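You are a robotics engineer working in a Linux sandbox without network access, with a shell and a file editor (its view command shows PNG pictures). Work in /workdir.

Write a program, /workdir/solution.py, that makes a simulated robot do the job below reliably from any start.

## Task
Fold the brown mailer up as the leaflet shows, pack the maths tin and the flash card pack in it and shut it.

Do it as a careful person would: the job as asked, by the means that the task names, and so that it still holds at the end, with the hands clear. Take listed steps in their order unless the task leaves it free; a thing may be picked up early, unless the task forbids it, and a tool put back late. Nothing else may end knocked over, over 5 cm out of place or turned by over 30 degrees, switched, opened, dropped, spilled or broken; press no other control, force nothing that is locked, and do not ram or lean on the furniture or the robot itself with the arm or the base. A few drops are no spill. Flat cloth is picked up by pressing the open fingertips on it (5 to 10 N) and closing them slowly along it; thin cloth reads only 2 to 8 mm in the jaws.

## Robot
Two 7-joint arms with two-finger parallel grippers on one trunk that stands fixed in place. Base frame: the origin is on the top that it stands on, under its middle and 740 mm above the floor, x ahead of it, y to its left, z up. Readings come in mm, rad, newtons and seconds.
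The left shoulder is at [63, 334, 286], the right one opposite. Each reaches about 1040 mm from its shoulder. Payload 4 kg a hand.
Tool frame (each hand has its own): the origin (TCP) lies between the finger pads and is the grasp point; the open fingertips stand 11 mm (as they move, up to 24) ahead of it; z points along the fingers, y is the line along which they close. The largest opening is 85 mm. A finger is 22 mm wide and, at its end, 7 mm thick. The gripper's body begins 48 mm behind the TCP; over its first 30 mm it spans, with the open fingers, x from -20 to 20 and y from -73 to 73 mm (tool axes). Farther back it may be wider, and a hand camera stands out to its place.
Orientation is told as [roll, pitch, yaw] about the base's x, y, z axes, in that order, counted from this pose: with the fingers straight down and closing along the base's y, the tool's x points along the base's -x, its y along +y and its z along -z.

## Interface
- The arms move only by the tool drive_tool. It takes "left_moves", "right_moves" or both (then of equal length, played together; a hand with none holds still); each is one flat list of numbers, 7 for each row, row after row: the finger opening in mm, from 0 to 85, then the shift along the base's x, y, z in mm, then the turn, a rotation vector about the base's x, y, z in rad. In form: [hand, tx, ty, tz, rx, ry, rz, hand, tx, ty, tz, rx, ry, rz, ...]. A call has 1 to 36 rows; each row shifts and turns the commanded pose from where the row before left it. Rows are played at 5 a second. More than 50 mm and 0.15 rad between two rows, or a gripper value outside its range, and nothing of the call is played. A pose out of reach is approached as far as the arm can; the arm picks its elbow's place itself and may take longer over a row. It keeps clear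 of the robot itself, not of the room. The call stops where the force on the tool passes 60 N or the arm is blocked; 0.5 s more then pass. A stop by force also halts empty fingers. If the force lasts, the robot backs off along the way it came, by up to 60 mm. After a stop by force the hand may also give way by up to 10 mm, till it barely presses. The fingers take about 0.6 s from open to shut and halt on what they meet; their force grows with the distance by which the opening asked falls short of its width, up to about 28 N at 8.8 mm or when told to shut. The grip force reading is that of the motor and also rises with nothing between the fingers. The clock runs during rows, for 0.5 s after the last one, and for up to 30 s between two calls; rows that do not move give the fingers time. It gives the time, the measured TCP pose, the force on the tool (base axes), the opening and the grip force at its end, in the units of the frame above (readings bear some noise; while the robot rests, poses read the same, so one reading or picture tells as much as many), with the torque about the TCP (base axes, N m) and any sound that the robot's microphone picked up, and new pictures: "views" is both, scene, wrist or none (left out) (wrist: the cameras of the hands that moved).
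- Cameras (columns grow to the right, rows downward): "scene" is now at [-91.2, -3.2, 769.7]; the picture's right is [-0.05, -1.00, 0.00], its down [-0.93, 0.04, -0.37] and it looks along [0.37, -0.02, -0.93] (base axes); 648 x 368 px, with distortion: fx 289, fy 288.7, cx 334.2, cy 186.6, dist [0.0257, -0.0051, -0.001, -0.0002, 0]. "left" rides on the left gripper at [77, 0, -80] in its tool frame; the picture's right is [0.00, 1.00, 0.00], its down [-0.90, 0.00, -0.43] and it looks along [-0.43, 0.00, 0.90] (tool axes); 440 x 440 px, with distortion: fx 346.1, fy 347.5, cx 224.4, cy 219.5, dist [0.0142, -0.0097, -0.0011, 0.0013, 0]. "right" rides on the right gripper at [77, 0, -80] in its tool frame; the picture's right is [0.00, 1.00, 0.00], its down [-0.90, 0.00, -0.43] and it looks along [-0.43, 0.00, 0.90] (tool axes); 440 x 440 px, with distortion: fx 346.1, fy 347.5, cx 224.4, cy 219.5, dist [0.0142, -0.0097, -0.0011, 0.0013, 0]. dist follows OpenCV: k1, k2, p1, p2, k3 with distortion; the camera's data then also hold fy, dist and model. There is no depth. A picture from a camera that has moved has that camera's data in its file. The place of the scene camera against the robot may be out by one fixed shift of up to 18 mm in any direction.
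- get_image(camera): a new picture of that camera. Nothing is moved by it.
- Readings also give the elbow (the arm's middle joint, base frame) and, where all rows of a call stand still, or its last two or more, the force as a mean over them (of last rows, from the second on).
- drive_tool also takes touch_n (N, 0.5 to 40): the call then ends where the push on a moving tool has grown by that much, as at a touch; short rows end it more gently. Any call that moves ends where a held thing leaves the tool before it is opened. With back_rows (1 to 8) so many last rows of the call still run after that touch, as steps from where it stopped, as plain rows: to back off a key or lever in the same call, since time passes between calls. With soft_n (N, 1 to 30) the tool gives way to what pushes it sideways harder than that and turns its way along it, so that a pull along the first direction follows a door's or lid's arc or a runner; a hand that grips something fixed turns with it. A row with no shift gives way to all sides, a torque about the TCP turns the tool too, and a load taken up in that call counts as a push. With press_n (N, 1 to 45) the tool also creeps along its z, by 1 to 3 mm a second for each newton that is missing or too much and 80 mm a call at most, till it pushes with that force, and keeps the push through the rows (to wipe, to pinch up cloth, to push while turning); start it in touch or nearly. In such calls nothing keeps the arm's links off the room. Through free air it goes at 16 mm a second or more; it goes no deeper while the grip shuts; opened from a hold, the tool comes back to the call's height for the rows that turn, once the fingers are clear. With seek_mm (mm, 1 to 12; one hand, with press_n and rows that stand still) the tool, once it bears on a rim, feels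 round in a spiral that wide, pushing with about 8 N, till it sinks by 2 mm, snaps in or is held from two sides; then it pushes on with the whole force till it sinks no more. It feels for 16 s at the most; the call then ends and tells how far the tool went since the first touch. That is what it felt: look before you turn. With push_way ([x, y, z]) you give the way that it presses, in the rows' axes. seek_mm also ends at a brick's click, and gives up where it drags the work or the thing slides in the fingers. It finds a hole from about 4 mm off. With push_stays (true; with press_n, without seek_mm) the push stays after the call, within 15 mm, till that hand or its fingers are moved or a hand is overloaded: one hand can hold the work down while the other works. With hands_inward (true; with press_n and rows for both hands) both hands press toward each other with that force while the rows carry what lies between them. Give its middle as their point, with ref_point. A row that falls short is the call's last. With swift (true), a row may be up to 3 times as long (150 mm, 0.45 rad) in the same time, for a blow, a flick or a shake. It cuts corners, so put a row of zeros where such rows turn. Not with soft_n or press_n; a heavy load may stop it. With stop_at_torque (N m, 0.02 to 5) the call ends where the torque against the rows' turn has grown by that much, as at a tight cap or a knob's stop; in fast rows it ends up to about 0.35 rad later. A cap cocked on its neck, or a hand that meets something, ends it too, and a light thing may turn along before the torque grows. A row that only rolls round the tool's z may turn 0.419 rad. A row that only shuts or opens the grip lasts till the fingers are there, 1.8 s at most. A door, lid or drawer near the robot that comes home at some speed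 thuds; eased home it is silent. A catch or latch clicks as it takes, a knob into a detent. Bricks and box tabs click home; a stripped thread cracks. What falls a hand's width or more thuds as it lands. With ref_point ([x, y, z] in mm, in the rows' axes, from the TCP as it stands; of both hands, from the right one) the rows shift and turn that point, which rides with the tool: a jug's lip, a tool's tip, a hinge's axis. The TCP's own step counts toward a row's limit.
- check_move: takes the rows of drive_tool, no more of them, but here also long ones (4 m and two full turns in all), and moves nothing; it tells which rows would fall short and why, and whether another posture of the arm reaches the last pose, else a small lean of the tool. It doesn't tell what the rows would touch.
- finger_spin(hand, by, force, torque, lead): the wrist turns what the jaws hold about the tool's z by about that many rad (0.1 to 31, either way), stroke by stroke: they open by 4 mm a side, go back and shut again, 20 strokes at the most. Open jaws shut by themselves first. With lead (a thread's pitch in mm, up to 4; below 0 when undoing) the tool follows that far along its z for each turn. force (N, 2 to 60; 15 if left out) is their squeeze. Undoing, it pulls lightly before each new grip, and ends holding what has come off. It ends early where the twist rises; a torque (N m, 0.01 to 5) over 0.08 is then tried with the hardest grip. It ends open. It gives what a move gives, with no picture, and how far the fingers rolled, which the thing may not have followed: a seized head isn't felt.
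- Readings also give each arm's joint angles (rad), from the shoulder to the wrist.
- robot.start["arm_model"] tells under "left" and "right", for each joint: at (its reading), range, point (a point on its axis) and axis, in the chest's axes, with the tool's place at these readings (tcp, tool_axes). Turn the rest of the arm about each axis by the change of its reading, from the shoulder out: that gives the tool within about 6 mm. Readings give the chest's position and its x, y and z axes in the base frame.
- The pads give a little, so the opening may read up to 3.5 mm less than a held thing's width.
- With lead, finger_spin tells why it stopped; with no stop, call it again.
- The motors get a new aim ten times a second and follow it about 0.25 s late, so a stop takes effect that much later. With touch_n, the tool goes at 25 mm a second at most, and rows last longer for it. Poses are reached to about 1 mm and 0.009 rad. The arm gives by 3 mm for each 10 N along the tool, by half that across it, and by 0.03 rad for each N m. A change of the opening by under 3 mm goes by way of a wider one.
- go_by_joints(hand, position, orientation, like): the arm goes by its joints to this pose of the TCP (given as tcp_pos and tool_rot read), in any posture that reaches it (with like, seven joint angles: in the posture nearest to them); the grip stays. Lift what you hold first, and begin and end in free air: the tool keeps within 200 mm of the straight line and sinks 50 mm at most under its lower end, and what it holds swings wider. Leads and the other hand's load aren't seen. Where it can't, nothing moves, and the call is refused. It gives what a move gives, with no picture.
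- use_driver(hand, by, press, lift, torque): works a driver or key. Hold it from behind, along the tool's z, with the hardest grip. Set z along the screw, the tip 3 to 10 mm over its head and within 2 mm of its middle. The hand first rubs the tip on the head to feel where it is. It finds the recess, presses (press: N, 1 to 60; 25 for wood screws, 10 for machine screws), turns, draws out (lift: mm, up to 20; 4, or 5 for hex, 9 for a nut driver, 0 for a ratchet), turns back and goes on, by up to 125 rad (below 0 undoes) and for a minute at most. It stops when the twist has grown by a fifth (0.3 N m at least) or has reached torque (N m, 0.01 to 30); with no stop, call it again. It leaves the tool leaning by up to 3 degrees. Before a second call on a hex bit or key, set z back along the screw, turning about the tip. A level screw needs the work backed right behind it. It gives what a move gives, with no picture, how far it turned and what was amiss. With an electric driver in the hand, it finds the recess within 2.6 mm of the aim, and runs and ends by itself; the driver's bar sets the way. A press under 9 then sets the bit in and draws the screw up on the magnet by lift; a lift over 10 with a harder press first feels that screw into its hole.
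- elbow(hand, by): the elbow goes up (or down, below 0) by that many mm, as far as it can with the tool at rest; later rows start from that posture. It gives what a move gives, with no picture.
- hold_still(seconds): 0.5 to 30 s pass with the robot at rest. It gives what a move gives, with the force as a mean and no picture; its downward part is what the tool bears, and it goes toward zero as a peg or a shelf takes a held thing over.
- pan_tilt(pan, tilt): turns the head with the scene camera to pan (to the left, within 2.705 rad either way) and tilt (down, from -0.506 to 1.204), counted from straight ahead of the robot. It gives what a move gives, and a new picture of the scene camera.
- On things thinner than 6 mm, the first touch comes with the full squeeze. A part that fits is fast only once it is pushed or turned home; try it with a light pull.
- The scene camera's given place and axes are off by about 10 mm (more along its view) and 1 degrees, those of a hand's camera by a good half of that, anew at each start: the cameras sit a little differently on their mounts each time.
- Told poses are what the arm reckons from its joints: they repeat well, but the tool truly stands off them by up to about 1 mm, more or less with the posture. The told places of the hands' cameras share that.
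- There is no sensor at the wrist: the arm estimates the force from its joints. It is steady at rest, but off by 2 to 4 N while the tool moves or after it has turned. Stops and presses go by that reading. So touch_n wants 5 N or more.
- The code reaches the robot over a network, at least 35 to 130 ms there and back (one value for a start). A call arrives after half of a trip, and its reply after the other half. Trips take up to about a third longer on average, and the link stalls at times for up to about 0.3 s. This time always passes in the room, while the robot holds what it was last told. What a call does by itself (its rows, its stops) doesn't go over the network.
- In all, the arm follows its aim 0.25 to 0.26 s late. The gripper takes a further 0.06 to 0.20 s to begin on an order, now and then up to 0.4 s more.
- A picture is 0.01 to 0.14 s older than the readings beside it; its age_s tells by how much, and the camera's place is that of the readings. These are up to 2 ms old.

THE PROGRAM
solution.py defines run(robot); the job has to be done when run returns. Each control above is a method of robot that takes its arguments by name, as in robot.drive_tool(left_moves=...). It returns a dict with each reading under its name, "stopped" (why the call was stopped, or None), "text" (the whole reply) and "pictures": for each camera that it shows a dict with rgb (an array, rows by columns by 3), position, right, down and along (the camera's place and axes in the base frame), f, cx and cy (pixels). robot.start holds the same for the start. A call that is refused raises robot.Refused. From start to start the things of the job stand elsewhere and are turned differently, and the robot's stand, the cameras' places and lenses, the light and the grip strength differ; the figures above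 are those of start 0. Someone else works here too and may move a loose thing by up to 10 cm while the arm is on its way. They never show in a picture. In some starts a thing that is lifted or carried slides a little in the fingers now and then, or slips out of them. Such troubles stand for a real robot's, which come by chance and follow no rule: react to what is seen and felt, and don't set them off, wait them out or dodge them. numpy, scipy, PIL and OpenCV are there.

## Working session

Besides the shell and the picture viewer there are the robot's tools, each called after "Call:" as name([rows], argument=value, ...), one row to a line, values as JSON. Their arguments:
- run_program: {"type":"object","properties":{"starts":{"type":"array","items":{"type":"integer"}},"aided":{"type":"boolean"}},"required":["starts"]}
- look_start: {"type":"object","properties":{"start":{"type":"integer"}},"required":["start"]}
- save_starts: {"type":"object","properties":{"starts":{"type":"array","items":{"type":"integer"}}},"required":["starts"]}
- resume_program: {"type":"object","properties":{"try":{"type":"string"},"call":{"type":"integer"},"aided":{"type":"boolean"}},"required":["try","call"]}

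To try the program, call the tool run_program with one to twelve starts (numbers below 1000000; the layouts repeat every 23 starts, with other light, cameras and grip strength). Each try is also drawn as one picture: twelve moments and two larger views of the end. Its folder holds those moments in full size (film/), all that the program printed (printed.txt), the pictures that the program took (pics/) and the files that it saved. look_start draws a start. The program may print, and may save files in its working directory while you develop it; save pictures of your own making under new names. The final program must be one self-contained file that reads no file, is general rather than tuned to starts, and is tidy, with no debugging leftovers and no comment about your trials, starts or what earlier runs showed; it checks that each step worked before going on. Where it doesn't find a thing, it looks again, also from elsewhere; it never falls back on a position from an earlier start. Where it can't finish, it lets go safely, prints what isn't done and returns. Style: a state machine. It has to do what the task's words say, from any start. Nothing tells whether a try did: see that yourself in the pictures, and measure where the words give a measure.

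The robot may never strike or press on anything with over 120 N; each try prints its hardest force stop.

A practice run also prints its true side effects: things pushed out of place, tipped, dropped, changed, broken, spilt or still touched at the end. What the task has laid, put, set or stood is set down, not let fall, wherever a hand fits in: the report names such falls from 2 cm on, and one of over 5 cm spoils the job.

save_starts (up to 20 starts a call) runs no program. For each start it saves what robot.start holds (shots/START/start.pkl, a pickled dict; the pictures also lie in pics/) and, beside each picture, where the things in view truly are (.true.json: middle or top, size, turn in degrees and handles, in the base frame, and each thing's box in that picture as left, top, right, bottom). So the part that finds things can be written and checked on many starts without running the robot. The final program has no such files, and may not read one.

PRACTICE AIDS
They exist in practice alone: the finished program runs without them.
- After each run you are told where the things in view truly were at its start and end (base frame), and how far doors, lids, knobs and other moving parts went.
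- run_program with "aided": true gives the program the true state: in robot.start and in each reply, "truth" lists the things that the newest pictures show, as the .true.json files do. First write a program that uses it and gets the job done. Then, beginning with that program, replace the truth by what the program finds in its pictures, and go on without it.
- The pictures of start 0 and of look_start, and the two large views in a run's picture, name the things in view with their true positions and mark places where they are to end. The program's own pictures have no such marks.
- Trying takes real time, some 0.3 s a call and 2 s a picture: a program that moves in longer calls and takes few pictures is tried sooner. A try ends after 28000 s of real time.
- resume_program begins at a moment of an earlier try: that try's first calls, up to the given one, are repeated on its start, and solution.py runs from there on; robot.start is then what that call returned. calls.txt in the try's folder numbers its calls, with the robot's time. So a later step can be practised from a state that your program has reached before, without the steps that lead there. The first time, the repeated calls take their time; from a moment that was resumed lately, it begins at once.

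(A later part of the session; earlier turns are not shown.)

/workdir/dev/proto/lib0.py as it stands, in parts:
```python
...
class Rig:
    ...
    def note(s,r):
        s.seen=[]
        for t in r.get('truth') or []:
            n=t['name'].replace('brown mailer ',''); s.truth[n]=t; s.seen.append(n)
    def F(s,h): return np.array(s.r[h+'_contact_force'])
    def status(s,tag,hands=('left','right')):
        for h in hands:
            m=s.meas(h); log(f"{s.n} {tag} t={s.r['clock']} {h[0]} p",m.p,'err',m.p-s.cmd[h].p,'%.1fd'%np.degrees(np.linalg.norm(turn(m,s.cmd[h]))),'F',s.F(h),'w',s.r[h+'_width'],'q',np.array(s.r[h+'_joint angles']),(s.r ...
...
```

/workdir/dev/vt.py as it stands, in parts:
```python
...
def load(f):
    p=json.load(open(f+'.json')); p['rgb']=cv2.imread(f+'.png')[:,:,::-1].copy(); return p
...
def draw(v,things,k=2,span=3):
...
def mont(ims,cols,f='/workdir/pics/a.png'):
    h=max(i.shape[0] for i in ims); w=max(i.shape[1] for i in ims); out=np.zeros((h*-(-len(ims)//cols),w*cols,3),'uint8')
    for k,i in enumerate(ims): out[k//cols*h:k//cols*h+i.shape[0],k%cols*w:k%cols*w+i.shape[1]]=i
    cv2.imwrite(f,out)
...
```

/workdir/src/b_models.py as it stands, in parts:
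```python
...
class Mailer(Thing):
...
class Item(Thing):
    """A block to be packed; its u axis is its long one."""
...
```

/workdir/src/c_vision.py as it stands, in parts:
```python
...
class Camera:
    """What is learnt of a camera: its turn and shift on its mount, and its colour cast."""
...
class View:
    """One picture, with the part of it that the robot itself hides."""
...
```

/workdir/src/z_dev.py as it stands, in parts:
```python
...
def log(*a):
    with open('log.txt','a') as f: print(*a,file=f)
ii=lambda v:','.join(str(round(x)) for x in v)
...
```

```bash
            rig.go(LEFT, rig.told[LEFT].raised(80), rig.told[LEFT].moved([130, 80, 100]))

    def fold_tuck(self, lid):
        """With the lid held by its wing, crease the tuck flap just square, as its spring keeps the lid shut."""
        rig = self.rig

        def way(opening, *points):
            return [lid.hand([ahead, 5, along], aim(90, 180, 8), opening, (0, opening / 2)) for ahead, along in points]

        rig.grip(RIGHT, 30)
        rig.go(RIGHT, rig.told[RIGHT].raised(65), *way(0, (-22, 205), (-22, 205), (-18, 172)), step=25)
        rig.go(RIGHT, *way(0, (10, 170), (28, 158), (39, 140), (41, 126)), step=8)
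        rig.go(RIGHT, *way(0, (39, 145), (30, 180)), *way(44, (30, 180)), step=12, rest=2)
        rig.go(RIGHT, *way(44, (36, 152)), *way(43, (40, 135)), *way(41, (39, 122)), step=6)
        self.folds["tuck"] = 98

    def shut(self):
        """The right hand steers the tuck flap in and presses the lid home; the left one backs the box."""
        rig, box = self.rig, self.look()

        def behind(u, z):
            return box.hand([u, 5, z], aim(180, 180, 3), 70)

        def on_lid(fold, lean):
            return box.hand(box.local(lid_frame(box, 88, fold).point([-2, 0, 102])), aim(90, 0, lean), 46, (0, -25))

        rig.go(RIGHT, *(corner_grip(box, *point) for point in ((0, 42, -12), (15, 42, -2), (30, 43, 10), (45, 44, 22))),
               step=8, turn=3.5)
        rig.go(LEFT, box.hand([-95, 160, 170], aim(130, 90, 20), 70), behind(-100, 120), behind(-100, 40))
        rig.go(LEFT, behind(-82, 40), step=6)
        for fold, lean in ((54, 28), (62, 33), (68, 36), (74, 38)):
            rig.go(RIGHT, corner_grip(box, fold, 46, lean), step=6, turn=3.5)
            require(rig.force(RIGHT)[2] < 20, "the lid has caught on a wall")
        rig.go(RIGHT, on_lid(77, 10), on_lid(84, -8), on_lid(91, -8), step=5, turn=3.5, rest=2)
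        rig.move({RIGHT: [rig.told[RIGHT].raised(100)], LEFT: [behind(-100, 60), behind(-100, 200)]})
        self.folds.update({"lid": 92, "tuck": 88, "back": 87})
        self.stand_ready(RIGHT, LEFT)
        self.look(LEFT, RIGHT, check=["lid"])
        require(self.mailer.state["lid"] + self.mailer.state["back"] > 174, "the lid has not stayed shut")


# ---------------------------------------------------------------- the state machine

TRIES = 3

STATES = {  # state: (step, next state)
    "find the things": (Job.survey, "make room"),
    "make room": (Job.clear_room, "raise the front wall"),
    "raise the front wall": (Job.raise_front, "raise the back wall"),
    "raise the back wall": (Job.raise_back, "fold the right ears"),
    "fold the right ears": (lambda job: job.fold_ears(RIGHT), "raise the right wall"),
    "raise the right wall": (lambda job: job.raise_side(RIGHT), "fold the left ears"),
    "fold the left ears": (lambda job: job.fold_ears(LEFT), "raise the left wall"),
    "raise the left wall": (lambda job: job.raise_side(LEFT), "roll the right wall"),
    "roll the right wall": (Job.roll_right, "roll the left wall"),
    "roll the left wall": (Job.roll_left, "seat the tabs"),
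    "seat the tabs": (Job.seat_tabs, "pack the maths tin"),
    "pack the maths tin": (lambda job: job.pack(job.tin), "pack the flash cards"),
    "pack the flash cards": (lambda job: job.pack(job.cards), "fold the right wing"),
    "fold the right wing": (lambda job: job.fold_wing(RIGHT), "fold the left wing and the tuck flap"),
    "fold the left wing and the tuck flap": (lambda job: job.fold_wing(LEFT), "shut the lid"),
    "shut the lid": (Job.shut, "done"),
}


def run(robot):
    job, state, setbacks = Job(robot), "find the things", 0
    while state != "done":
        step, following = STATES[state]
        try:
            if setbacks:
                job.take_stock()
            step(job)
            state, setbacks = following, 0
        except (Setback, robot.Refused) as problem:
            print(f"Could not {state}: {problem}")
            job.let_go()
            setbacks += 1
            if setbacks == TRIES:
                names = list(STATES)
                print("Not done:", ", ".join(names[names.index(state):]))
                return
    print("The mailer is folded, packed and shut.")
E
python3 - <<'E'
s=open('f_job.py').read()
s=s.replace('''    def station(self, name):''','''    def take_stock(self):
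        """After a setback, see how the mailer stands."""
        if self.table:
            self.stand_ready(LEFT, RIGHT)
            self.look(LEFT, RIGHT, check=["back", "front"])

    def station(self, name):''')
open('f_job.py','w').write(s)
s=open('a_geometry.py').read().replace("import re\n","import itertools\nimport re\n"); open('a_geometry.py','w').write(s)
s=open('d_rig.py').read().replace('''wrist unwound."""
''','''wrist unwound."""
        posture, here = self.reading[HAND[side] + "_joint angles"], self.told[side]
        if abs(posture[2]) < 0.4 and np.allclose([here.place, *here.axes], [pose.place, *pose.axes], atol=0.01):
            return
'''); open('d_rig.py','w').write(s)
s=open('f_job.py').read().replace('''            posture = rig.reading[HAND[side] + "_joint angles"]
            if abs(posture[2]) > 0.4 or np.linalg.norm(rig.told[side].place - pose.place) > 1:
                rig.swing(side, pose)
''','''            rig.swing(side, pose)
'''); open('f_job.py','w').write(s)
s=open('c_vision.py').read().replace("(np.abs(miss) < 1.5)","(np.abs(miss) < spans[-1] / 2)"); open('c_vision.py','w').write(s)
E
cat > z_dev.py <<'E'


# ---- practice harness
import pickle, sys, os, copy, time
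np.set_printoptions(precision=1,suppress=True,linewidth=200)
def log(*a):
    with open('log.txt','a') as f: print(*a,file=f)
ii=lambda v:','.join(str(round(x)) for x in v)
TN={'front':'front wall','back':'back wall','lid':'lid','tuck':'tuck flap'}
for s_,n_ in ((1,'right'),(-1,'left')):
    for k_,m_ in (('front ear',)*2,('back ear',)*2,('outer','outer wall'),('top','wall top'),('inner','inner wall'),('wing','lid wing')): TN[k_,s_]=n_+' '+m_
short=lambda k:k if isinstance(k,str) else ''.join(w[0] for w in k[0].split())+' LR'[k[1]]
class Spy:
    def __init__(s,robot): s.r=robot; s.start=robot.start; s.Refused=robot.Refused; s.n=0; s.truth={}; s.views=[]
    def __getattr__(s,name):
        def call(**k):
            s.n+=1; f=sys._getframe(1)
            while f and not isinstance(f.f_locals.get('self'),Job): f=f.f_back
            where=f'{f.f_code.co_name}:{f.f_lineno}' if f else ''
            try: r=getattr(s.r,name)(**k)
            except s.Refused as e: log(s.n,'!! refused',name,where,e); raise
            if name=='get_image': s.truth.update({t['name']:t for t in r.get('truth') or []})
            elif name=='check_move': log(s.n,'.',where,r['text'][:200])
            else:
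                hs=[h for h in ('left','right') if h+'_moves' in k or k.get('hand')==h]
                log(s.n,'.',r['clock'],name[:2],where,*[f"{h[0]} p {ii(r[h+'_tcp_pos'])} F {ii(r[h+'_contact_force'])} w {r[h+'_width']} q {ii(np.degrees(r[h+'_joint angles']))}" for h in hs],r.get('heard') or '')
                if r['stopped'] or 'out of reach' in r['text']: log(s.n,'!!',where,(r['stopped'] or [l for l in r['text'].split('\n') if 'out of reach' in l][0])[:200 if 'left the tool' not in r['text'] else 62])
            return r
        return call
def spy_on(job):
    spy=job.rig.robot; view,look,spot=job.rig.view,job.look,job.spot
    def view2(c):
        v=view(c); v.rec=(c,dict(v.picture,rgb=cv2.imencode('.png',v.picture['rgb'])[1]),np.vstack([TRUNK,*map(job.rig.arm_balls,HAND)])); spy.views.append(v); return v
    def look2(*a,**k):
        spy.views=[]; spy.truth={}; before=copy.deepcopy((job.mailer.state,job.folds)); t0=time.process_time()
        try: return look(*a,**k)
        finally:
            S=job.mailer.state; m=spy.truth.get('brown mailer'); T={k:spy.truth.get('brown mailer '+n,{}).get('now') for k,n in TN.items()}
            pickle.dump(([v.rec for v in spy.views],{n:vars(c) for n,c in job.rig.cameras.items()},before,list(k.get('check',())),S,spy.truth),open(f'look{spy.n:03d}.pkl','wb'))
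            log(spy.n,'LOOK',len(spy.views),'%.2f'%SHARE[0],ii([S['x'],S['y'],S['yaw']]),('err '+ii([S['x']-m['centre'][0],S['y']-m['centre'][1],wrap(S['yaw']-m['yaw']+90)])+(' tilt %d'%m['tilt'] if m['tilt'] else '')) if m else '',
                *[f"{short(k)}={S[k]:.0f}"+('' if T[k] is None else f'/{T[k]:.0f}') for k in TN if abs(S[k])>4 or abs(T[k] or 0)>4])
    def spot2(item,views,reach):
        before=dict(item.state); ok=spot(item,views,reach); S=item.state; t=spy.truth.get(item.name)
        pickle.dump(([v.rec for v in views],{n:vars(c) for n,c in job.rig.cameras.items()},before,(item.name,reach),S,spy.truth),open(f'spot{spy.n:03d}{item.name[0]}.pkl','wb'))
        log(spy.n,'SPOT',item.name[:5],ok,'%.2f'%SHARE[0],ii([S['x'],S['y'],S['yaw']]),'err '+ii([S['x']-t['centre'][0],S['y']-t['centre'][1],S['z']+9-t['centre'][2],wrap(S['yaw']-t['yaw'],180)]) if t else ''); return ok
    job.rig.view,job.look,job.spot=view2,look2,spot2
SHARE=[0]; fit0=fit
def fit(*a,**k): SHARE[0]=fit0(*a,**k); return SHARE[0]
def dump(job): return dict(m=job.mailer.state,i=[i.state for i in job.items],t=job.table and vars(job.table),c={n:vars(c) for n,c in job.rig.cameras.items()},told={s:vars(p) for s,p in job.rig.told.items()},clicks=job.rig.clicks,n=job.rig.robot.n,
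    o={k:v for k,v in vars(job).items() if isinstance(v,(dict,int,float,type(None))) and k!='table'})
run0=run; Job0=Job; RESUME=None; STOP=None
def run(robot):
    spy=Spy(robot); init=Job.__init__; names=list(STATES); first=0
    def init2(job,r):
        init(job,r); spy_on(job)
        if RESUME:
            d=pickle.loads(RESUME[1]); job.mailer.state=d['m']; vars(job).update(d['o']); job.rig.clicks=d['clicks']; spy.n=d['n']
            for i,s in zip(job.items,d['i']): i.state=s
            job.table=Table.__new__(Table); vars(job.table).update(d['t'])
            for n,c in d['c'].items(): vars(job.rig.cameras[n]).update(c)
            job.rig.told={s:Pose(**p) for s,p in d['told'].items()}
    Job.__init__=init2
    for k,name in enumerate(names):
        def wrapped(job,k=k,name=name,step=STATES[name][0]):
            if (RESUME and k<RESUME[0]) or (STOP is not None and k>STOP): return
            log('==',k,name,'from call',spy.n,'t',job.rig.reading['clock'])
            if not os.path.exists(f'state{k}.pkl'): pickle.dump(dump(job),open(f'state{k}.pkl','wb'))
            step(job)
        STATES[name]=(wrapped,STATES[name][1])
    run0(spy)
E
cat > ../dev/mk.py <<'E'
"""mk.py [final] | [stop=K] [resume=runs/xxx:K] [extra=file]"""
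import sys,glob,pickle
A=dict(a.split('=') if '=' in a else (a,1) for a in sys.argv[1:])
s=''.join(open(f).read() for f in sorted(glob.glob('/workdir/src/[a-y]_*.py')))
if 'final' not in A:
    s+=open('/workdir/src/z_dev.py').read()
    if 'stop' in A: s+=f"STOP={A['stop']}\n"
    if 'resume' in A:
        d,k=A['resume'].split(':'); b=open(f'/workdir/runs/{d}/state{k}.pkl','rb').read(); s+=f"RESUME=({k},{b!r})\n"; print('call',pickle.loads(b)['n'])
    if 'extra' in A: s+=open(A['extra']).read()
open('/workdir/solution.py','w').write(s); compile(s,'s','exec')
E
cat > ../dev/dry.py <<'E'
"""Kinematic dry run: perfect vision, reports reach and clearance warnings."""
from vt import *
import vt
ii=lambda v:','.join(str(round(x)) for x in v)
class Fake:
    class Refused(Exception): pass
    def __init__(s,n): s.start=pickle.load(open(f'/workdir/shots/{n}/start.pkl','rb')); s.r=dict(s.start,text='',stopped=None); s.warn={}; s.t=0
    def pose(s,h): return Pose(s.r[h+'_tcp_pos'],rot_of(s.r[h+'_tool_rot']),s.r[h+'_width'])
    def check(s):
        f=sys._getframe(1)
        while not isinstance(f.f_locals.get('self'),Job): f=f.f_back
        P={k:s.pose(h) for k,h in HAND.items()}; B={k:hand_balls(p) for k,p in P.items()}; A=np.vstack(list(B.values()))
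        for n,v,lim in [('hands',gap(B[1],B[-1]),5),('trunk',gap(A,TRUNK),5),('table',(A[:,2]-A[:,3]).min(),-3)]+[('wrist'+HAND[k][0],np.linalg.norm(P[k].wrist-shoulder(k)),247) for k in P]:
            key=f'{f.f_code.co_name}:{f.f_lineno} {n}'
            if v<lim: s.warn[key]=min(s.warn.get(key,999),round(v))
    def drive_tool(s,**k):
        R={h:np.reshape(k[h+'_moves'],(-1,7)) for h in HAND.values() if h+'_moves' in k}
        for i in range(len(next(iter(R.values())))):
            for h,r in R.items():
                r=r[i]; assert np.linalg.norm(r[1:4])<=50 and np.linalg.norm(r[4:])<=.15 and 0<=r[0]<=85
                s.r[h+'_tcp_pos']=np.array(s.r[h+'_tcp_pos'])+r[1:4]; s.r[h+'_tool_rot']=(Rotation.from_rotvec(r[4:])*Rotation.from_euler('xyz',s.r[h+'_tool_rot'])).as_euler('xyz'); s.r[h+'_width']=r[0]
            s.check(); s.t+=.2
        s.t+=.7; return dict(s.r)
    def go_by_joints(s,hand,position,orientation,like): s.r[hand+'_tcp_pos']=position; s.r[hand+'_tool_rot']=orientation; s.check(); s.t+=4; return dict(s.r)
    def check_move(s,**k): return {'text':'every row is in reach'}
EDGE={9:275,6:335,7:335,10:335,11:335,18:335}
def dry(n,jig=None):
    r=Fake(n); j=Job(r); T=truth(n); m=T['brown mailer']; j.mailer.put(Frame.level(*m['centre'][:2],m['yaw']-90))
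    for it in j.items: it.put(Frame.level(*T[it.name]['centre'][:2],T[it.name]['yaw']))
    t=j.table=Table.__new__(Table); t.edge=EDGE.get(n,370); C=t.CELLS; y=m['centre'][1]; t.bare=np.uint8((C[...,0]<t.edge)&(C[...,1]>(-410 if y>90 else -520))&(C[...,1]<(480 if y<-50 else 600))&(np.hypot(C[...,0]-60,abs(C[...,1])-330)>55)&(np.hypot(C[...,0],C[...,1])>60))
    if jig and not jig(j): return
    j.look=lambda *a,**k:(j.mailer.state.update(j.folds),j.mailer.frame)[1]; j.views=lambda *a:[]; j.rig.view=lambda c:None; j.spot=lambda *a,**k:True; vt.require=lambda *a:0; j.rig.clicks=4
    hover=j.hover; out=[]
    def hv(item,ways):
        t=time.time(); h,w,g=hover(item,ways); out.append(f"{item.name[0]}({ii([*item.frame.origin[:2],item.frame.yaw])}){HAND[h.side][0]}{h.lean}>{'box' if g.origin[2] else ii([*g.origin[:2],g.yaw])}"+(f' {time.time()-t:.0f}s' if time.time()-t>2 else '')); return h,w,g
    j.hover=hv
    for s in HAND: j.rig.told[s]=rest_pose(s); r.r[HAND[s]+'_tcp_pos']=rest_pose(s).place; r.r[HAND[s]+'_tool_rot']=[0,0,np.radians(50*s+180)]
    try:
        for name in list(STATES)[1:]:
            if not jig or 'pack' in name or 'room' in name: STATES[name][0](j)
            elif 'seat' in name:
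                j.folds.update({"front":86,"back":85,**{(k,s):a for s in HAND for k,a in (('outer',90),('top',82),('inner',98),('front ear',90),('back ear',90))}}); j.mailer.put(j.station(('roll',1)))
    except Setback as e: out.append(f'FAIL {name} {e} '+str([ii(i.state.values()) for i in j.items]))
    return f"{n} {r.t:.0f}s "+' '.join(out)+' '+' '.join(f'[{k} {v}]' for k,v in r.warn.items())
if __name__=='__main__':
    for n in map(int,sys.argv[1:]) if sys.argv[1:] else range(23): print(dry(n),flush=True)
E
cd ../dev; python3 mk.py; python3 dry.py
```

```text
3 90 | l e 0,0,0 F 3,-2,0 w 0.0 r e 1,0,0 F 5,2,2 w 0.0
5 69 | l e 0,0,0 F 4,-3,-1 w 0.0 r e 1,-1,0 F 6,2,2 w 0.0
7 66 | l e 0,-1,2 F 4,-3,3 w 0.0 r e 1,0,1 F 6,1,7 w 0.0
9 64 | l e 0,-1,3 F 3,-3,6 w 0.0 r e 1,1,3 F 4,1,11 w 0.0
11 62 | l e 0,-1,5 F 2,-3,10 w 0.0 r e 1,1,5 F 4,1,16 w 0.0
13 60 | l e 0,-1,7 F 2,-2,16 w 0.0 r e 1,1,7 F 4,1,22 w 0.0
15 80 | l e 0,0,1 F 4,-2,-1 w 0.0 r e 1,0,0 F 6,1,2 w 0.0
0 472s f(71,168,109)l16>240,320,180 m(247,-449,-152)r16>260,-220,-150 m(260,-220,-150)r8>box f(240,320,180)l16>box 
1 514s m(261,-404,-168)r16>260,-200,180 m(260,-200,180)r8>box f(247,367,128)r16>box 
2 479s m(133,-154,113)r16>260,-340,30 m(260,-340,30)l-16>box f(221,508,16)l8>box 
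3 533s m(205,-326,-59)r30>280,-360,-30 m(280,-360,-30)r8>box f(205,343,14)l23>240,240,0 f(240,240,0)l16>box 
4 535s m(194,-336,-101)r38>300,-360,-120 m(300,-360,-120)r8>box f(193,400,-164)l23>240,240,180 f(240,240,180)l16>box 
5 482s m(249,-200,-146)r16>260,-340,-150 m(260,-340,-150)l-16>box f(255,473,-67)l16>box 
6 490s m(217,-380,85)l-8>box f(216,397,-144)l16>box 
7 510s m(240,-347,147)r16>240,-480,180 m(240,-480,180)r8>box f(207,407,-49)r-23>box 
8 488s f(168,232,145)l23>240,320,180 m(307,-410,103)r0>box f(240,320,180)l16>box 
9 0s FAIL make room no hand can move the flash card pack ['177,-522,0,64', '74,208,0,-142'] 
10 0s FAIL make room no hand can move the maths tin ['7,-119,0,150', '218,460,0,-151'] 
11 477s m(235,-346,144)r16>240,-480,180 m(240,-480,180)r8>box f(189,441,-34)l30>220,260,-30 f(220,260,-30)r0>box [raise_front:933 trunk -12] [raise_front:947 trunk -10]
12 483s m(68,-205,10)r38>280,-360,-30 m(280,-360,-30)r8>box f(339,395,94)l0>box 
13 480s m(118,-191,-135)l8>280,440,150 m(280,440,150)l8>box f(313,550,-28)l0>box 
14 451s m(174,-182,-56)l8>260,-340,30 m(260,-340,30)l-16>box f(229,561,25)l0>box 
15 459s m(150,-188,54)l0>320,480,90 m(320,480,90)l0>box f(174,518,-172)l16>box 
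16 534s m(202,-367,-158)r30>240,-200,180 m(240,-200,180)r8>box f(217,353,176)l23>240,240,180 f(240,240,180)l16>box 
17 365s m(172,-207,-49)r-46>300,360,-60 m(300,360,-60)l8>box f(20,466,25)l38>0,500,90 f(0,500,90)l16>0,500,90 f(0,500,90)l16>0,500,90 FAIL pack the flash cards the flash card pack is not in the box ['232,9,3,-105', '0,500,0,90'] [stand_ready:808 hands -40]
18 458s m(93,-162,15)l8>280,440,90 m(280,440,90)l8>box f(203,611,-95)l0>box 
19 0s FAIL make room no hand can move the maths tin ['40,-178,0,-178', '227,430,0,7'] 
20 508s m(195,-356,-128)r30>300,-340,-120 m(300,-340,-120)r8>box f(234,364,91)l-30>box 
21 534s m(250,-328,180)r16>300,-360,-120 f(307,299,122)l8>300,320,150 m(300,-360,-120)r8>box f(300,320,150)l8>box 
22 452s m(179,-219,36)l-8>300,360,120 m(300,360,120)l8>box f(201,528,-179)l8>box 
```

Call:
run_program(starts=[16], aided=true)

```text
start 16: the program ran to its end; ended at 415 s after 212 calls; force stops 0; side effects: none; picture: runs/041_start16/film.png
truly, at the start (base frame, mm): brown mailer middle [171.0, 14.0, 2.0], turned 100.0 degrees; maths tin middle [202.0, -367.0, 9.0], turned -158.0 degrees; brown mailer inside top [167.0, 13.0, 3.0], turned 100.0 degrees; flash card pack middle [217.0, 353.0, 9.0], turned 176.0 degrees; brown mailer left front ear middle [290.0, -103.0, 2.0], turned to -0.0 degrees (shut 90.0, open 0.0); brown mailer left inner wall middle [207.0, -192.0, 2.0], turned to 0.0 degrees (shut 90.0, open 0.0); brown mailer left wall top middle [201.0, -159.0, 2.0], turned to 0.0 degrees (shut 90.0, open 0.0); brown mailer front wall middle [268.0, 30.0, 2.0], turned to 0.0 degrees (shut 90.0, open 0.0); brown mailer left outer wall middle [195.0, -124.0, 2.0], turned to 0.0 degrees (shut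 90.0, open 0.0); brown mailer right front ear middle [244.0, 163.0, 2.0], turned to -0.0 degrees (shut 90.0, open 0.0); brown mailer right outer wall middle [147.0, 152.0, 2.0], turned to 0.0 degrees (shut 90.0, open 0.0); brown mailer right wall top middle [141.0, 186.0, 2.0], turned to 0.0 degrees (shut 90.0, open 0.0); brown mailer left back ear middle [99.0, -136.0, 2.0], turned to 0.0 degrees (shut 90.0, open 0.0); brown mailer right inner wall middle [136.0, 220.0, 2.0], turned to 0.0 degrees (shut 90.0, open 0.0)
truly, at the end (base frame, mm): brown mailer middle [228.0, 13.0, 2.0], turned 75.0 degrees; maths tin middle [123.0, -336.0, 9.0], turned -156.0 degrees; brown mailer inside top [224.0, 14.0, 3.0], turned 75.0 degrees; flash card pack middle [217.0, 353.0, 9.0], turned 176.0 degrees; brown mailer right lid wing middle [182.0, 150.0, 130.0], turned to 1.1 degrees (shut 90.0, open 0.0); brown mailer right wall top middle [255.0, 115.0, 65.0], turned to 80.3 degrees (shut 90.0, open 0.0); brown mailer right front ear middle [293.0, 105.0, 35.0], turned to 89.5 degrees (shut 90.0, open 0.0); brown mailer right outer wall middle [256.0, 118.0, 33.0], turned to 89.6 degrees (shut 90.0, open 0.0); brown mailer right inner wall middle [254.0, 111.0, 35.0], turned to 98.9 degrees (shut 90.0, open 0.0); brown mailer left front ear middle [239.0, -99.0, 35.0], turned to 89.6 degrees (shut 90.0, open 0.0); brown mailer right back ear middle [216.0, 125.0, 35.0], turned to 89.5 degrees (shut 90.0, open 0.0); brown mailer left wall top middle [201.0, -88.0, 65.0], turned to 80.0 degrees (shut 90.0, open 0.0); brown mailer tuck flap middle [141.0, 36.0, 221.0], turned to -0.0 degrees (shut 90.0, open 0.0); brown mailer left outer wall middle [200.0, -91.0, 33.0],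 turned to 89.9 degrees (shut 90.0, open 0.0); brown mailer left inner wall middle [202.0, -85.0, 35.0], turned to 99.3 degrees (shut 90.0, open 0.0); brown mailer left lid wing middle [120.0, -83.0, 130.0], turned to 1.1 degrees (shut 90.0, open 0.0)
truly, parts that move: brown mailer left front ear turns from 90 (shut) to 0 (open) degrees: -0 at the start, -0 to 151.3 on the way, 89.6 at the end; brown mailer left inner wall turns from 90 (shut) to 0 (open) degrees: 0 at the start, 0 to 110 on the way, 99.3 at the end; brown mailer left wall top turns from 90 (shut) to 0 (open) degrees: 0 at the start, 0 to 97.9 on the way, 80 at the end; brown mailer front wall turns from 90 (shut) to 0 (open) degrees: 0 at the start, 0 to 91.1 on the way, 84.2 at the end; brown mailer left outer wall turns from 90 (shut) to 0 (open) degrees: 0 at the start, 0 to 90.4 on the way, 89.9 at the end; brown mailer right front ear turns from 90 (shut) to 0 (open) degrees: -0 at the start, -0 to 151.1 on the way, 89.5 at the end; brown mailer right outer wall turns from 90 (shut) to 0 (open) degrees: 0 at the start, 0 to 90.4 on the way, 89.6 at the end; brown mailer right wall top turns from 90 (shut) to 0 (open) degrees: 0 at the start, 0 to 91.1 on the way, 80.3 at the end
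Could not pack the maths tin: no hand can move the maths tin
Could not pack the maths tin: no hand can move the maths tin
Could not pack the maths tin: no hand can move the maths tin
Not done: pack the maths tin, pack the flash cards, fold the right wing, fold the left wing and the tuck flap, shut the lid
```

```bash
cd /workdir; cat > dev/last.sh <<'E'
# last.sh [start] : the newest run's log without the plain moves
cd /workdir; N=$(ls -d runs/*|sort -V|tail -1|cut -d_ -f1); for d in ${N}_start${1:-*}; do echo "## $d"; cat $d/printed.txt | tail -12 | cut -c1-200; grep -v '^[0-9]* \. ' $d/log.txt | grep -E "${G:-.}" | cut -c1-${W:-220}; done
E
sh dev/last.sh
```

```text
## runs/041_start16
Could not pack the maths tin: no hand can move the maths tin
Could not pack the maths tin: no hand can move the maths tin
Could not pack the maths tin: no hand can move the maths tin
Not done: pack the maths tin, pack the flash cards, fold the right wing, fold the left wing and the tuck flap, shut the lid
== 0 find the things from call 0 t 0.0
22 SPOT maths True 1.00 203,-368,22 err 1,-1,0,0
22 SPOT flash True 0.80 217,353,-3 err 0,0,0,1
== 1 make room from call 22 t 64.5
== 2 raise the front wall from call 22 t 64.5
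27 LOOK 3 0.96 172,13,10 err 1,-1,0
29 LOOK 1 0.98 171,13,10 err 0,-1,0
33 LOOK 2 0.95 172,14,10 err 1,0,0
45 LOOK 3 0.96 170,13,11 err 1,0,0 front=46/45
== 3 raise the back wall from call 45 t 104.8
47 LOOK 1 0.99 169,13,11 err 0,0,0 front=46/45
53 LOOK 2 0.92 267,2,55 err 0,-2,0 front=90/90
62 LOOK 1 1.00 265,4,55 err 1,0,0 front=49/47 back=33/33
64 LOOK 1 0.98 265,4,55 err 1,0,0 front=49/47 back=33/33
70 LOOK 2 0.84 266,3,55 err 0,0,0 front=91/89 back=30/31
77 LOOK 2 0.94 265,1,55 err 0,-2,0 front=89/90 back=72/70
== 4 fold the right ears from call 77 t 167.3
80 LOOK 2 0.85 251,-9,31 err 0,0,1 front=90/89 back=67/67
90 LOOK 2 0.88 251,-9,30 err 0,0,0 front=91/90 back=65/64 feR=81/83 beR=82
== 5 raise the right wall from call 90 t 193.7
99 LOOK 2 0.96 251,-9,30 err 0,0,0 front=91/90 back=65/64 feR=81/86 beR=82 oR=40
== 6 fold the left ears from call 99 t 207.7
102 LOOK 1 0.99 241,0,0 err 1,1,0 front=91/89 back=65/64 feR=82/85 beR=82/79 oR=38/38
111 LOOK 2 0.87 254,10,-25 err 0,0,0 front=90/89 back=65/65 feR=82/85 beR=80/79 oR=39/38
121 LOOK 2 0.86 255,9,-25 err 1,0,0 front=90/90 back=64/63 feL=82/82 beL=82 feR=82/85 beR=80/79 oR=38/38
== 7 raise the left wall from call 121 t 250.7
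130 LOOK 2 0.95 255,9,-25 err 0,-1,0 front=90/90 back=64/64 feL=82/86 beL=82 oL=40 feR=82/85 beR=81/79 oR=39/37
== 8 roll the right wall from call 130 t 265.4
133 LOOK 2 0.98 230,-11,15 err 0,-1,0 front=90/89 back=65/64 feL=83/85 beL=82/80 oL=39/39 feR=82/85 beR=82/79 oR=37/37
136 LOOK 1 1.00 231,-11,15 err 1,-1,0 front=92/90 back=85 feL=82/86 beL=82/81 oL=39/39 feR=82/86 beR=82/80 oR=37/36
148 !! roll_right:1086 stopped in row 3 (left hand): the held thing left the tool; th
== 9 roll the left wall from call 150 t 305.5
153 LOOK 2 0.98 228,12,-15 err 0,-1,0 front=85/84 back=86/87 feL=81/82 beL=83 oL=34 feR=89/90 beR=90/90 oR=90/90 tR=82/77 iR=98/104
== 10 seat the tabs from call 163 t 329.0
164 LOOK 1 0.99 229,11,-15 err 1,-2,0 front=87 back=86 feL=90/90 beL=90/90 oL=88/90 tL=82/73 iL=98/106 feR=88/90 beR=89/90 oR=91/90 tR=82/77 iR=98/102
174 LOOK 3 0.98 228,13,-15 err 0,0,0 front=85/84 back=85 feL=85/90 beL=90/90 oL=100/90 tL=82/80 iL=98/99 feR=87/90 beR=88 oR=100/90 tR=81/80 iR=98/99
== 11 pack the maths tin from call 174 t 344.8
175 LOOK 1 0.99 229,10,-15 err 1,-3,0 front=86/84 back=84 feL=90/90 beL=90/90 oL=87/90 tL=82/80 iL=98/99 feR=88/90 beR=89 oR=91/90 tR=82/80 iR=98/99
181 SPOT maths True 0.93 122,-336,23 err -1,0,0,-1
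193 LOOK 3 0.97 228,13,-15 err 0,0,0 front=90/84 back=85 feL=85/90 beL=90/90 oL=92/90 tL=82/80 iL=98/99 feR=83/90 beR=88 oR=90/90 tR=81/80 iR=98/99
== 11 pack the maths tin from call 193 t 380.4
194 LOOK 1 0.98 228,10,-15 err 0,-3,0 front=86/84 back=84 feL=90/90 beL=90/90 oL=87/90 tL=82/80 iL=98/99 feR=89/90 beR=89 oR=91/90 tR=82/80 iR=98/99
205 LOOK 3 0.98 228,13,-15 err 0,0,0 front=90/84 back=84 feL=82/90 beL=90/90 oL=91/90 tL=82/80 iL=98/99 feR=83/90 beR=88 oR=90/90 tR=81/80 iR=98/99
== 11 pack the maths tin from call 205 t 400.2
206 LOOK 1 0.99 229,10,-15 err 1,-3,0 front=86/84 back=84 feL=90/90 beL=90/90 oL=87/90 tL=82/80 iL=98/99 feR=89/90 beR=89 oR=91/90 tR=82/80 iR=98/99
```

```bash
cd /workdir/runs/041_start16; python3 - <<'E'
import pickle,glob
last=None
for f in sorted(glob.glob('look*.pkl')+glob.glob('spot*.pkl'),key=lambda f:f[4:7]):
    t=pickle.load(open(f,'rb'))[-1].get('maths tin'); c=t and (t['centre'],t['yaw'])
    if c!=last: print(f,c)
    last=c
E
awk '$1>=144 && $1<=183 && $2=="."' log.txt | cut -c1-200; head -5 calls.txt; tail -2 calls.txt | cut -c1-150; ls pics | grep -E "18[0-9].*png|19[0-9].*png"; cd ../../dev; cat > rv.py <<'E'
"""rv.py scale run/look123.pkl ... : draw stored looks"""
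from vt import *
def get(f):
    V,C,before,arg,S,T=pickle.load(open(f,'rb')); cams={n:Camera() for n in C}
    for n in C: vars(cams[n]).update(C[n])
    V=[View(dict(p,rgb=cv2.imdecode(p['rgb'],1)),cams[c],b) for c,p,b in V]
    if 'look' in f: M=Mailer()
    else: M=Item('maths tin',(150,54,17),tin_colour,8) if 'tin' in arg[0] else Item('flash card pack',(90,56,18),pack_colour,16)
    M.state=dict(S); return V,M,before,arg,T
if __name__=='__main__':
    ims=[]
    for f in sys.argv[3:]:
        V,M,*_=get(f); k=float(sys.argv[2])
        ims+=[draw(v,[M],k) if v.shape[1]<600 else draw(v,[M],k*1.5)[int(k*60):int(k*500),int(k*280):int(k*720)] for v in V]
    mont(ims,int(sys.argv[1]))
E
python3 rv.py 4 1 ../runs/041_start16/spot181m.pkl ../runs/041_start16/look174.pkl ../runs/041_start16/look121.pkl
```

```text
spot022f.pkl ([202.0, -367.0, 9.0], -158.0)
look062.pkl ([200.0, -361.0, 9.0], -154.0)
look153.pkl ([123.0, -336.0, 9.0], -156.0)
144 . 296.5 dr roll:1064 r p 258,-110,43 F 5,2,4 w 9.2 q 57,29,12,134,-19,18,-12 
145 . 298.2 dr roll:1064 r p 258,-112,42 F 4,3,6 w 10.5 q 51,29,7,136,-22,15,-8 
146 . 299.4 dr roll:1064 r p 258,-110,44 F 6,-3,6 w 10.0 q 62,30,16,133,-18,20,-15 
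147 . 300.5 dr roll:1064 r p 258,-110,42 F 5,0,7 w 9.7 q 58,29,13,134,-20,18,-12 
148 . 301.5 dr roll_right:1086 l p 209,94,90 F 3,-2,-1 w 85.3 q 65,19,10,135,-7,27,-155 
149 . 302.7 dr roll_right:1086 l p 241,104,182 F 2,-1,-2 w 85.3 q 63,8,13,125,-2,48,-153 
150 . 305.5 dr stand_ready:807 l p 390,221,210 F 3,-4,-1 w 85.3 q -4,24,-1,104,-24,73,-41 
151 . 307.6 dr slide:840 r p 202,-88,43 F 6,1,3 w 9.2 q 75,29,20,137,-33,18,-40 
154 . 311.1 dr roll:1057 l p 301,283,58 F 4,-2,-1 w 50.8 q -29,33,-16,136,-28,28,56 
155 . 314.1 dr roll:1058 l p 268,157,120 F 4,-1,-1 w 50.5 q -9,19,-25,139,-37,29,34 
156 . 318.6 dr roll:1060 l p 254,104,41 F 4,-1,2 w 31.6 q 58,30,12,134,-21,17,-13 
157 . 319.8 dr roll:1064 l p 254,108,42 F 5,0,-2 w 23.5 q 58,30,13,135,-21,17,-13 
158 . 320.9 dr roll:1064 l p 255,111,43 F 5,0,-2 w 17.3 q 57,29,12,135,-21,17,-12 
159 . 322.1 dr roll:1064 l p 256,114,43 F 5,1,0 w 9.2 q 57,29,12,135,-20,17,-12 
160 . 323.2 dr roll:1064 l p 256,115,43 F 4,-2,2 w 10.5 q 51,28,7,136,-23,15,-8 
161 . 324.4 dr roll:1064 l p 256,112,44 F 5,1,1 w 9.7 q 62,30,16,134,-19,20,-15 
162 . 325.6 dr roll:1064 l p 256,113,42 F 4,0,4 w 9.2 q 57,29,12,135,-21,18,-12 
163 . 329.0 dr roll_left:1098 l p 256,113,131 F 4,-3,-2 w 35.1 q 66,15,23,130,-9,37,-22 r p 202,-88,133 F 4,3,1 w 35.1 q 90,14,37,132,-14,38,-58 
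165 . 330.9 dr seat_tabs:1106 l p 260,109,98 F 4,-2,-1 w 0.0 q 63,20,20,131,-14,30,-18 r p 209,-88,99 F 6,0,2 w 0.0 q 84,20,33,134,-21,31,-49 
166 . 332.2 dr seat_tabs:1106 l p 260,109,90 F 2,-2,13 w 0.0 q 62,21,19,132,-15,29,-17 r p 208,-88,91 F 5,2,13 w 0.0 q 83,21,31,134,-23,29,-48 click, click, click, click
167 . 333.1 dr seat_tabs:1106 l p 260,109,118 F 4,-3,0 w 0.0 q 65,17,21,130,-11,35,-20 r p 208,-88,120 F 6,1,3 w 0.0 q 87,17,35,132,-17,35,-54 
168 . 335.9 dr stand_ready:807 l p 391,221,209 F 2,-2,-1 w 85.3 q 23,27,37,105,-36,81,-27 
169 . 339.1 go stand_ready:808 l p 390,220,210 F 1,-3,-2 w 85.3 q -16,25,-18,103,-18,71,-48 
170 . 341.2 dr stand_ready:807 r p 391,-219,211 F 4,1,3 w 85.3 q 29,28,45,105,-38,84,-24 
171 . 344.8 go stand_ready:808 r p 390,-220,210 F 6,2,4 w 85.3 q -16,25,-18,103,-18,70,-48 
176 . 349.4 go hover:1196 l p 330,651,280 F 4,-2,1 w 85.3 q -54,17,-5,92,1,72,-1 
177 . 353.1 go hover:1197 r p 239,-353,231 F 6,1,1 w 85.3 q -21,7,-28,121,9,76,11 
178 . hover:1200 every row is in reach
179 . 354.6 dr hover:1201 r p 239,-353,130 F 5,1,4 w 78.3 q -16,21,-25,130,17,55,0 
182 . 356.7 dr leave:1207 r p 279,-354,260 F 7,1,3 w 85.3 q -19,10,-26,111,10,83,11 
183 . 367.8 dr let_go:822 l p 330,650,280 F 4,-2,0 w 85.3 q -54,17,-5,92,1,72,-1 
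1 7.9 s go_by_joints
2 16.3 s go_by_joints
3 17.4 s pan_tilt
4 17.4 s get_image
5 25.1 s go_by_joints
211 414.5 s drive_tool
212 415.3 s drive_tool
191_scene.png
199_scene.png
```

View /workdir/pics/a.png

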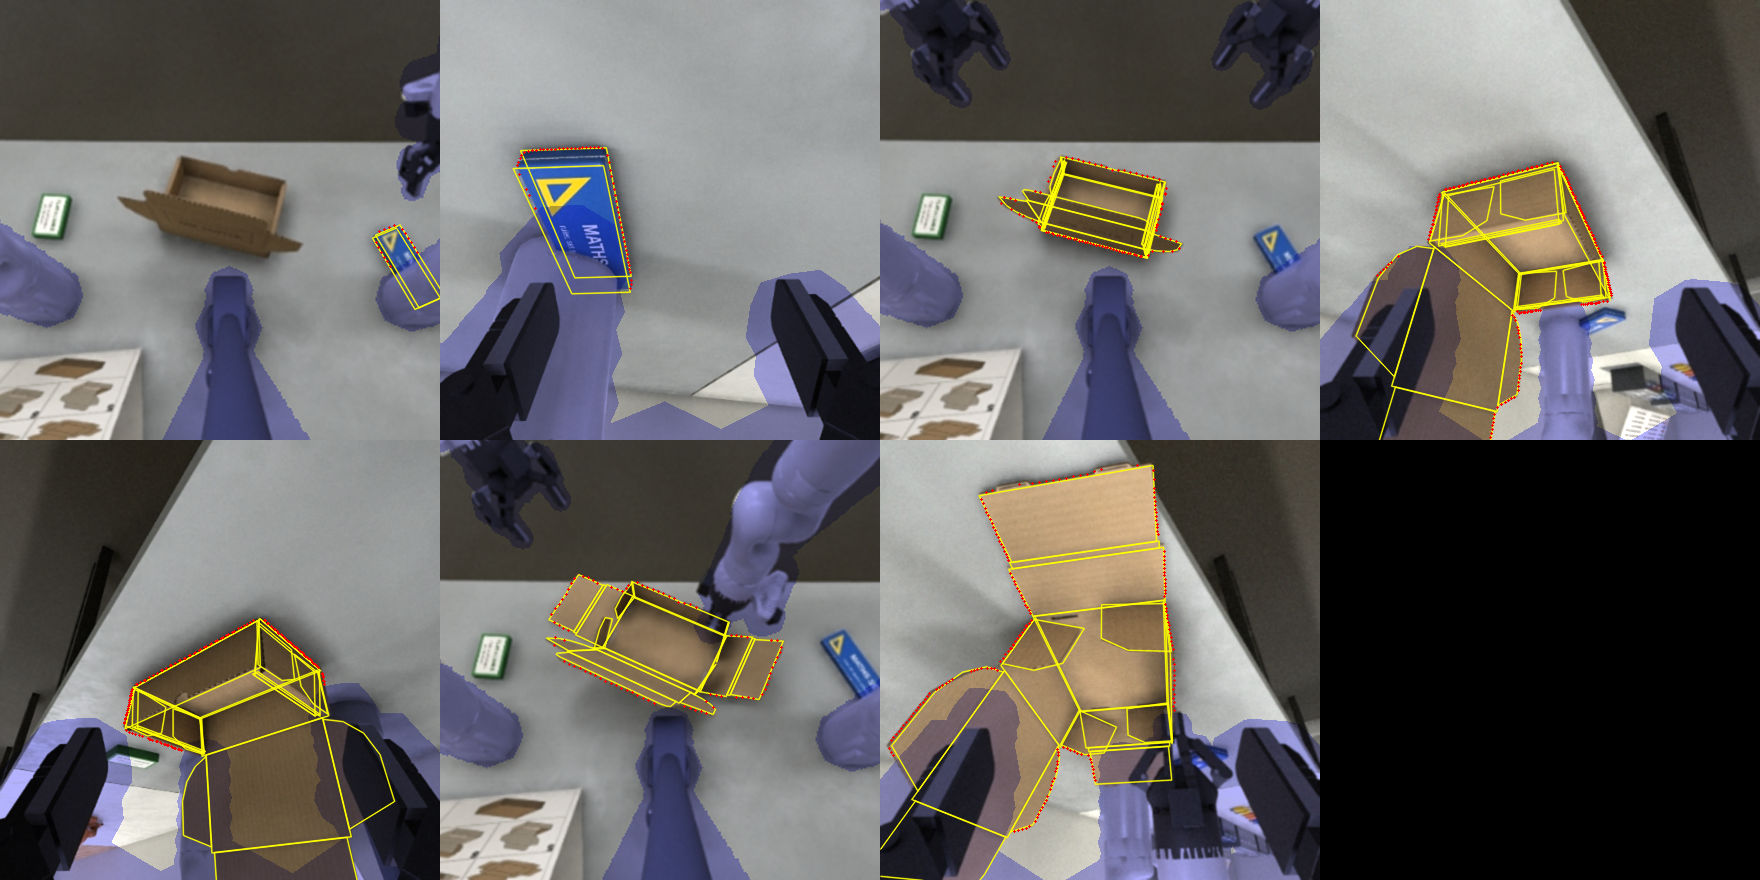

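```bash
cd /workdir; awk '$1>=54 && $1<=61 && $2=="."' runs/041_start16/log.txt | cut -c1-200; python3 - <<'E'
s=open('src/z_dev.py').read()
s=s.replace("""            if name=='get_image':""","""            for t in r.get('truth') or []:
                if t['name'] in ('maths tin','flash card pack'):
                    c=[*t['centre'],t['yaw'],t['tilt']]; o=s.last.setdefault(t['name'],c)
                    if np.abs(np.subtract(c,o)).max()>1.5: log(s.n,'MOVED',where,t['name'][:5],ii(o),'>',ii(c)); s.last[t['name']]=c
            if name=='get_image':""").replace("s.views=[]\n    def __get","s.views=[]; s.last={}\n    def __get")
open('src/z_dev.py','w').write(s)
E
python3 dev/mk.py resume=041_start16:3 stop=3
```

```text
54 . 123.0 dr raise_back:968 l p 236,106,84 F 4,-1,0 w 2.7 q 57,18,1,143,23,9,-43 r p 213,-308,35 F 4,2,2 w 0.0 q -81,80,-45,121,16,56,129 
55 . 124.5 dr raise_back:970 r p 199,-256,36 F 4,0,2 w 0.0 q -78,82,-44,129,17,44,125 
56 . 128.8 dr raise_back:976 l p 287,157,85 F 3,-2,-1 w 50.0 q -37,54,-57,126,11,36,13 
57 . 130.7 dr raise_back:979 l p 246,45,42 F 3,-3,0 w 0.0 q 25,36,-28,129,17,17,-30 
58 . 132.2 dr raise_back:980 l p 246,44,26 F 1,-1,19 w 0.0 q 27,38,-26,130,18,13,-30 
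59 . 135.4 dr raise_back:981 r p 275,-109,174 F 3,0,1 w 0.0 q -53,61,-71,135,-7,26,104 
60 . 137.7 dr raise_back:982 r p 207,-244,78 F 2,3,0 w 0.0 q -78,78,-50,132,13,45,122 
61 . 138.9 dr raise_back:983 l p 246,45,112 F 4,-2,1 w 0.0 q 15,27,-41,125,13,30,-28 
call 45
```

Call:
resume_program(try="041_start16", call=45, aided=true)

```text
start 16: the program ran to its end; ended at 167 s after 32 calls; force stops 0; side effects: kit box front is still touched; picture: runs/042_start16/film.png
truly, at the start (base frame, mm): brown mailer middle [171.0, 14.0, 2.0], turned 100.0 degrees; maths tin middle [202.0, -367.0, 9.0], turned -158.0 degrees; brown mailer inside top [167.0, 13.0, 3.0], turned 100.0 degrees; flash card pack middle [217.0, 353.0, 9.0], turned 176.0 degrees; brown mailer left front ear middle [290.0, -103.0, 2.0], turned to -0.0 degrees (shut 90.0, open 0.0); brown mailer left inner wall middle [207.0, -192.0, 2.0], turned to 0.0 degrees (shut 90.0, open 0.0); brown mailer left wall top middle [201.0, -159.0, 2.0], turned to 0.0 degrees (shut 90.0, open 0.0); brown mailer front wall middle [268.0, 30.0, 2.0], turned to 0.0 degrees (shut 90.0, open 0.0); brown mailer left outer wall middle [195.0, -124.0, 2.0], turned to 0.0 degrees (shut 90.0, open 0.0); brown mailer right front ear middle [244.0, 163.0, 2.0], turned to -0.0 degrees (shut 90.0, open 0.0); brown mailer right outer wall middle [147.0, 152.0, 2.0], turned to 0.0 degrees (shut 90.0, open 0.0); brown mailer right wall top middle [141.0, 186.0, 2.0], turned to 0.0 degrees (shut 90.0, open 0.0); brown mailer left back ear middle [99.0, -136.0, 2.0], turned to 0.0 degrees (shut 90.0, open 0.0); brown mailer right inner wall middle [136.0, 220.0, 2.0], turned to 0.0 degrees (shut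 90.0, open 0.0)
truly, at the end (base frame, mm): brown mailer middle [265.0, 2.0, 2.0], turned 145.0 degrees; maths tin middle [201.0, -366.0, 9.0], turned -157.0 degrees; brown mailer inside top [262.0, -1.0, 3.0], turned 145.0 degrees; flash card pack middle [217.0, 353.0, 9.0], turned 176.0 degrees; brown mailer right front ear middle [193.0, 134.0, 32.0], turned to 0.1 degrees (shut 90.0, open 0.0); brown mailer front wall middle [303.0, 56.0, 33.0], turned to 89.8 degrees (shut 90.0, open 0.0); brown mailer right outer wall middle [150.0, 82.0, 2.0], turned to 0.0 degrees (shut 90.0, open 0.0); brown mailer right wall top middle [122.0, 103.0, 2.0], turned to 1.1 degrees (shut 90.0, open 0.0); brown mailer left lid wing middle [302.0, -154.0, 125.0], turned to 1.3 degrees (shut 90.0, open 0.0); brown mailer right back ear middle [111.0, 17.0, 30.0], turned to -0.5 degrees (shut 90.0, open 0.0); brown mailer back wall middle [221.0, -61.0, 32.0], turned to 71.6 degrees (shut 90.0, open 0.0); brown mailer right inner wall middle [94.0, 122.0, 3.0], turned to 1.1 degrees (shut 90.0, open 0.0); brown mailer right lid wing middle [105.0, -15.0, 125.0], turned to 1.3 degrees (shut 90.0, open 0.0); brown mailer lid middle [204.0, -85.0, 123.0], turned to 0.7 degrees (shut 90.0, open 0.0); brown mailer left front ear middle [413.0, -21.0, 32.0], turned to 0.0 degrees (shut 90.0, open 0.0); brown mailer left back ear middle [331.0, -138.0, 30.0], turned to -0.5 degrees (shut 90.0, open 0.0)
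truly, parts that move: brown mailer left front ear turns from 90 (shut) to 0 (open) degrees: -0 at the start, -0 to -0 on the way, 0 at the end; brown mailer left inner wall turns from 90 (shut) to 0 (open) degrees: 0 at the start, 0 to 0 on the way, -0 at the end; brown mailer left wall top turns from 90 (shut) to 0 (open) degrees: 0 at the start, 0 to 0 on the way, -0 at the end; brown mailer front wall turns from 90 (shut) to 0 (open) degrees: 0 at the start, 0 to 90 on the way, 89.8 at the end; brown mailer left outer wall turns from 90 (shut) to 0 (open) degrees: 0 at the start, 0 to 0.7 on the way, 0 at the end; brown mailer right front ear turns from 90 (shut) to 0 (open) degrees: -0 at the start, -0 to 0.2 on the way, 0.1 at the end; brown mailer right outer wall turns from 90 (shut) to 0 (open) degrees: 0 at the start, 0 to 2 on the way, 0 at the end; brown mailer right wall top turns from 90 (shut) to 0 (open) degrees: 0 at the start, 0 to 4.3 on the way, 1.1 at the end
The mailer is folded, packed and shut.
```

```bash
cd /workdir; sh dev/last.sh; ls runs/042*/film
```

```text
## runs/042_start16
The mailer is folded, packed and shut.
== 3 raise the back wall from call 45 t 105.0
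47 LOOK 1 0.99 169,13,11 err 0,0,0 front=46/45
53 LOOK 2 0.91 267,2,55 err 0,-2,0 front=90/90
62 LOOK 1 1.00 265,4,55 err 1,0,0 front=49/47 back=33/33
64 LOOK 1 0.98 266,4,55 err 2,0,0 front=50/47 back=32/33
70 LOOK 2 0.85 266,2,55 err 0,0,0 front=92/90 back=30/31
77 LOOK 2 0.92 265,1,55 err 0,-1,0 front=90/90 back=72/72
00_0s.png
01_16s.png
02_39s.png
03_57s.png
04_77s.png
05_90s.png
06_110s.png
07_117s.png
08_138s.png
09_141s.png
10_167s.png
11_167s.png
```

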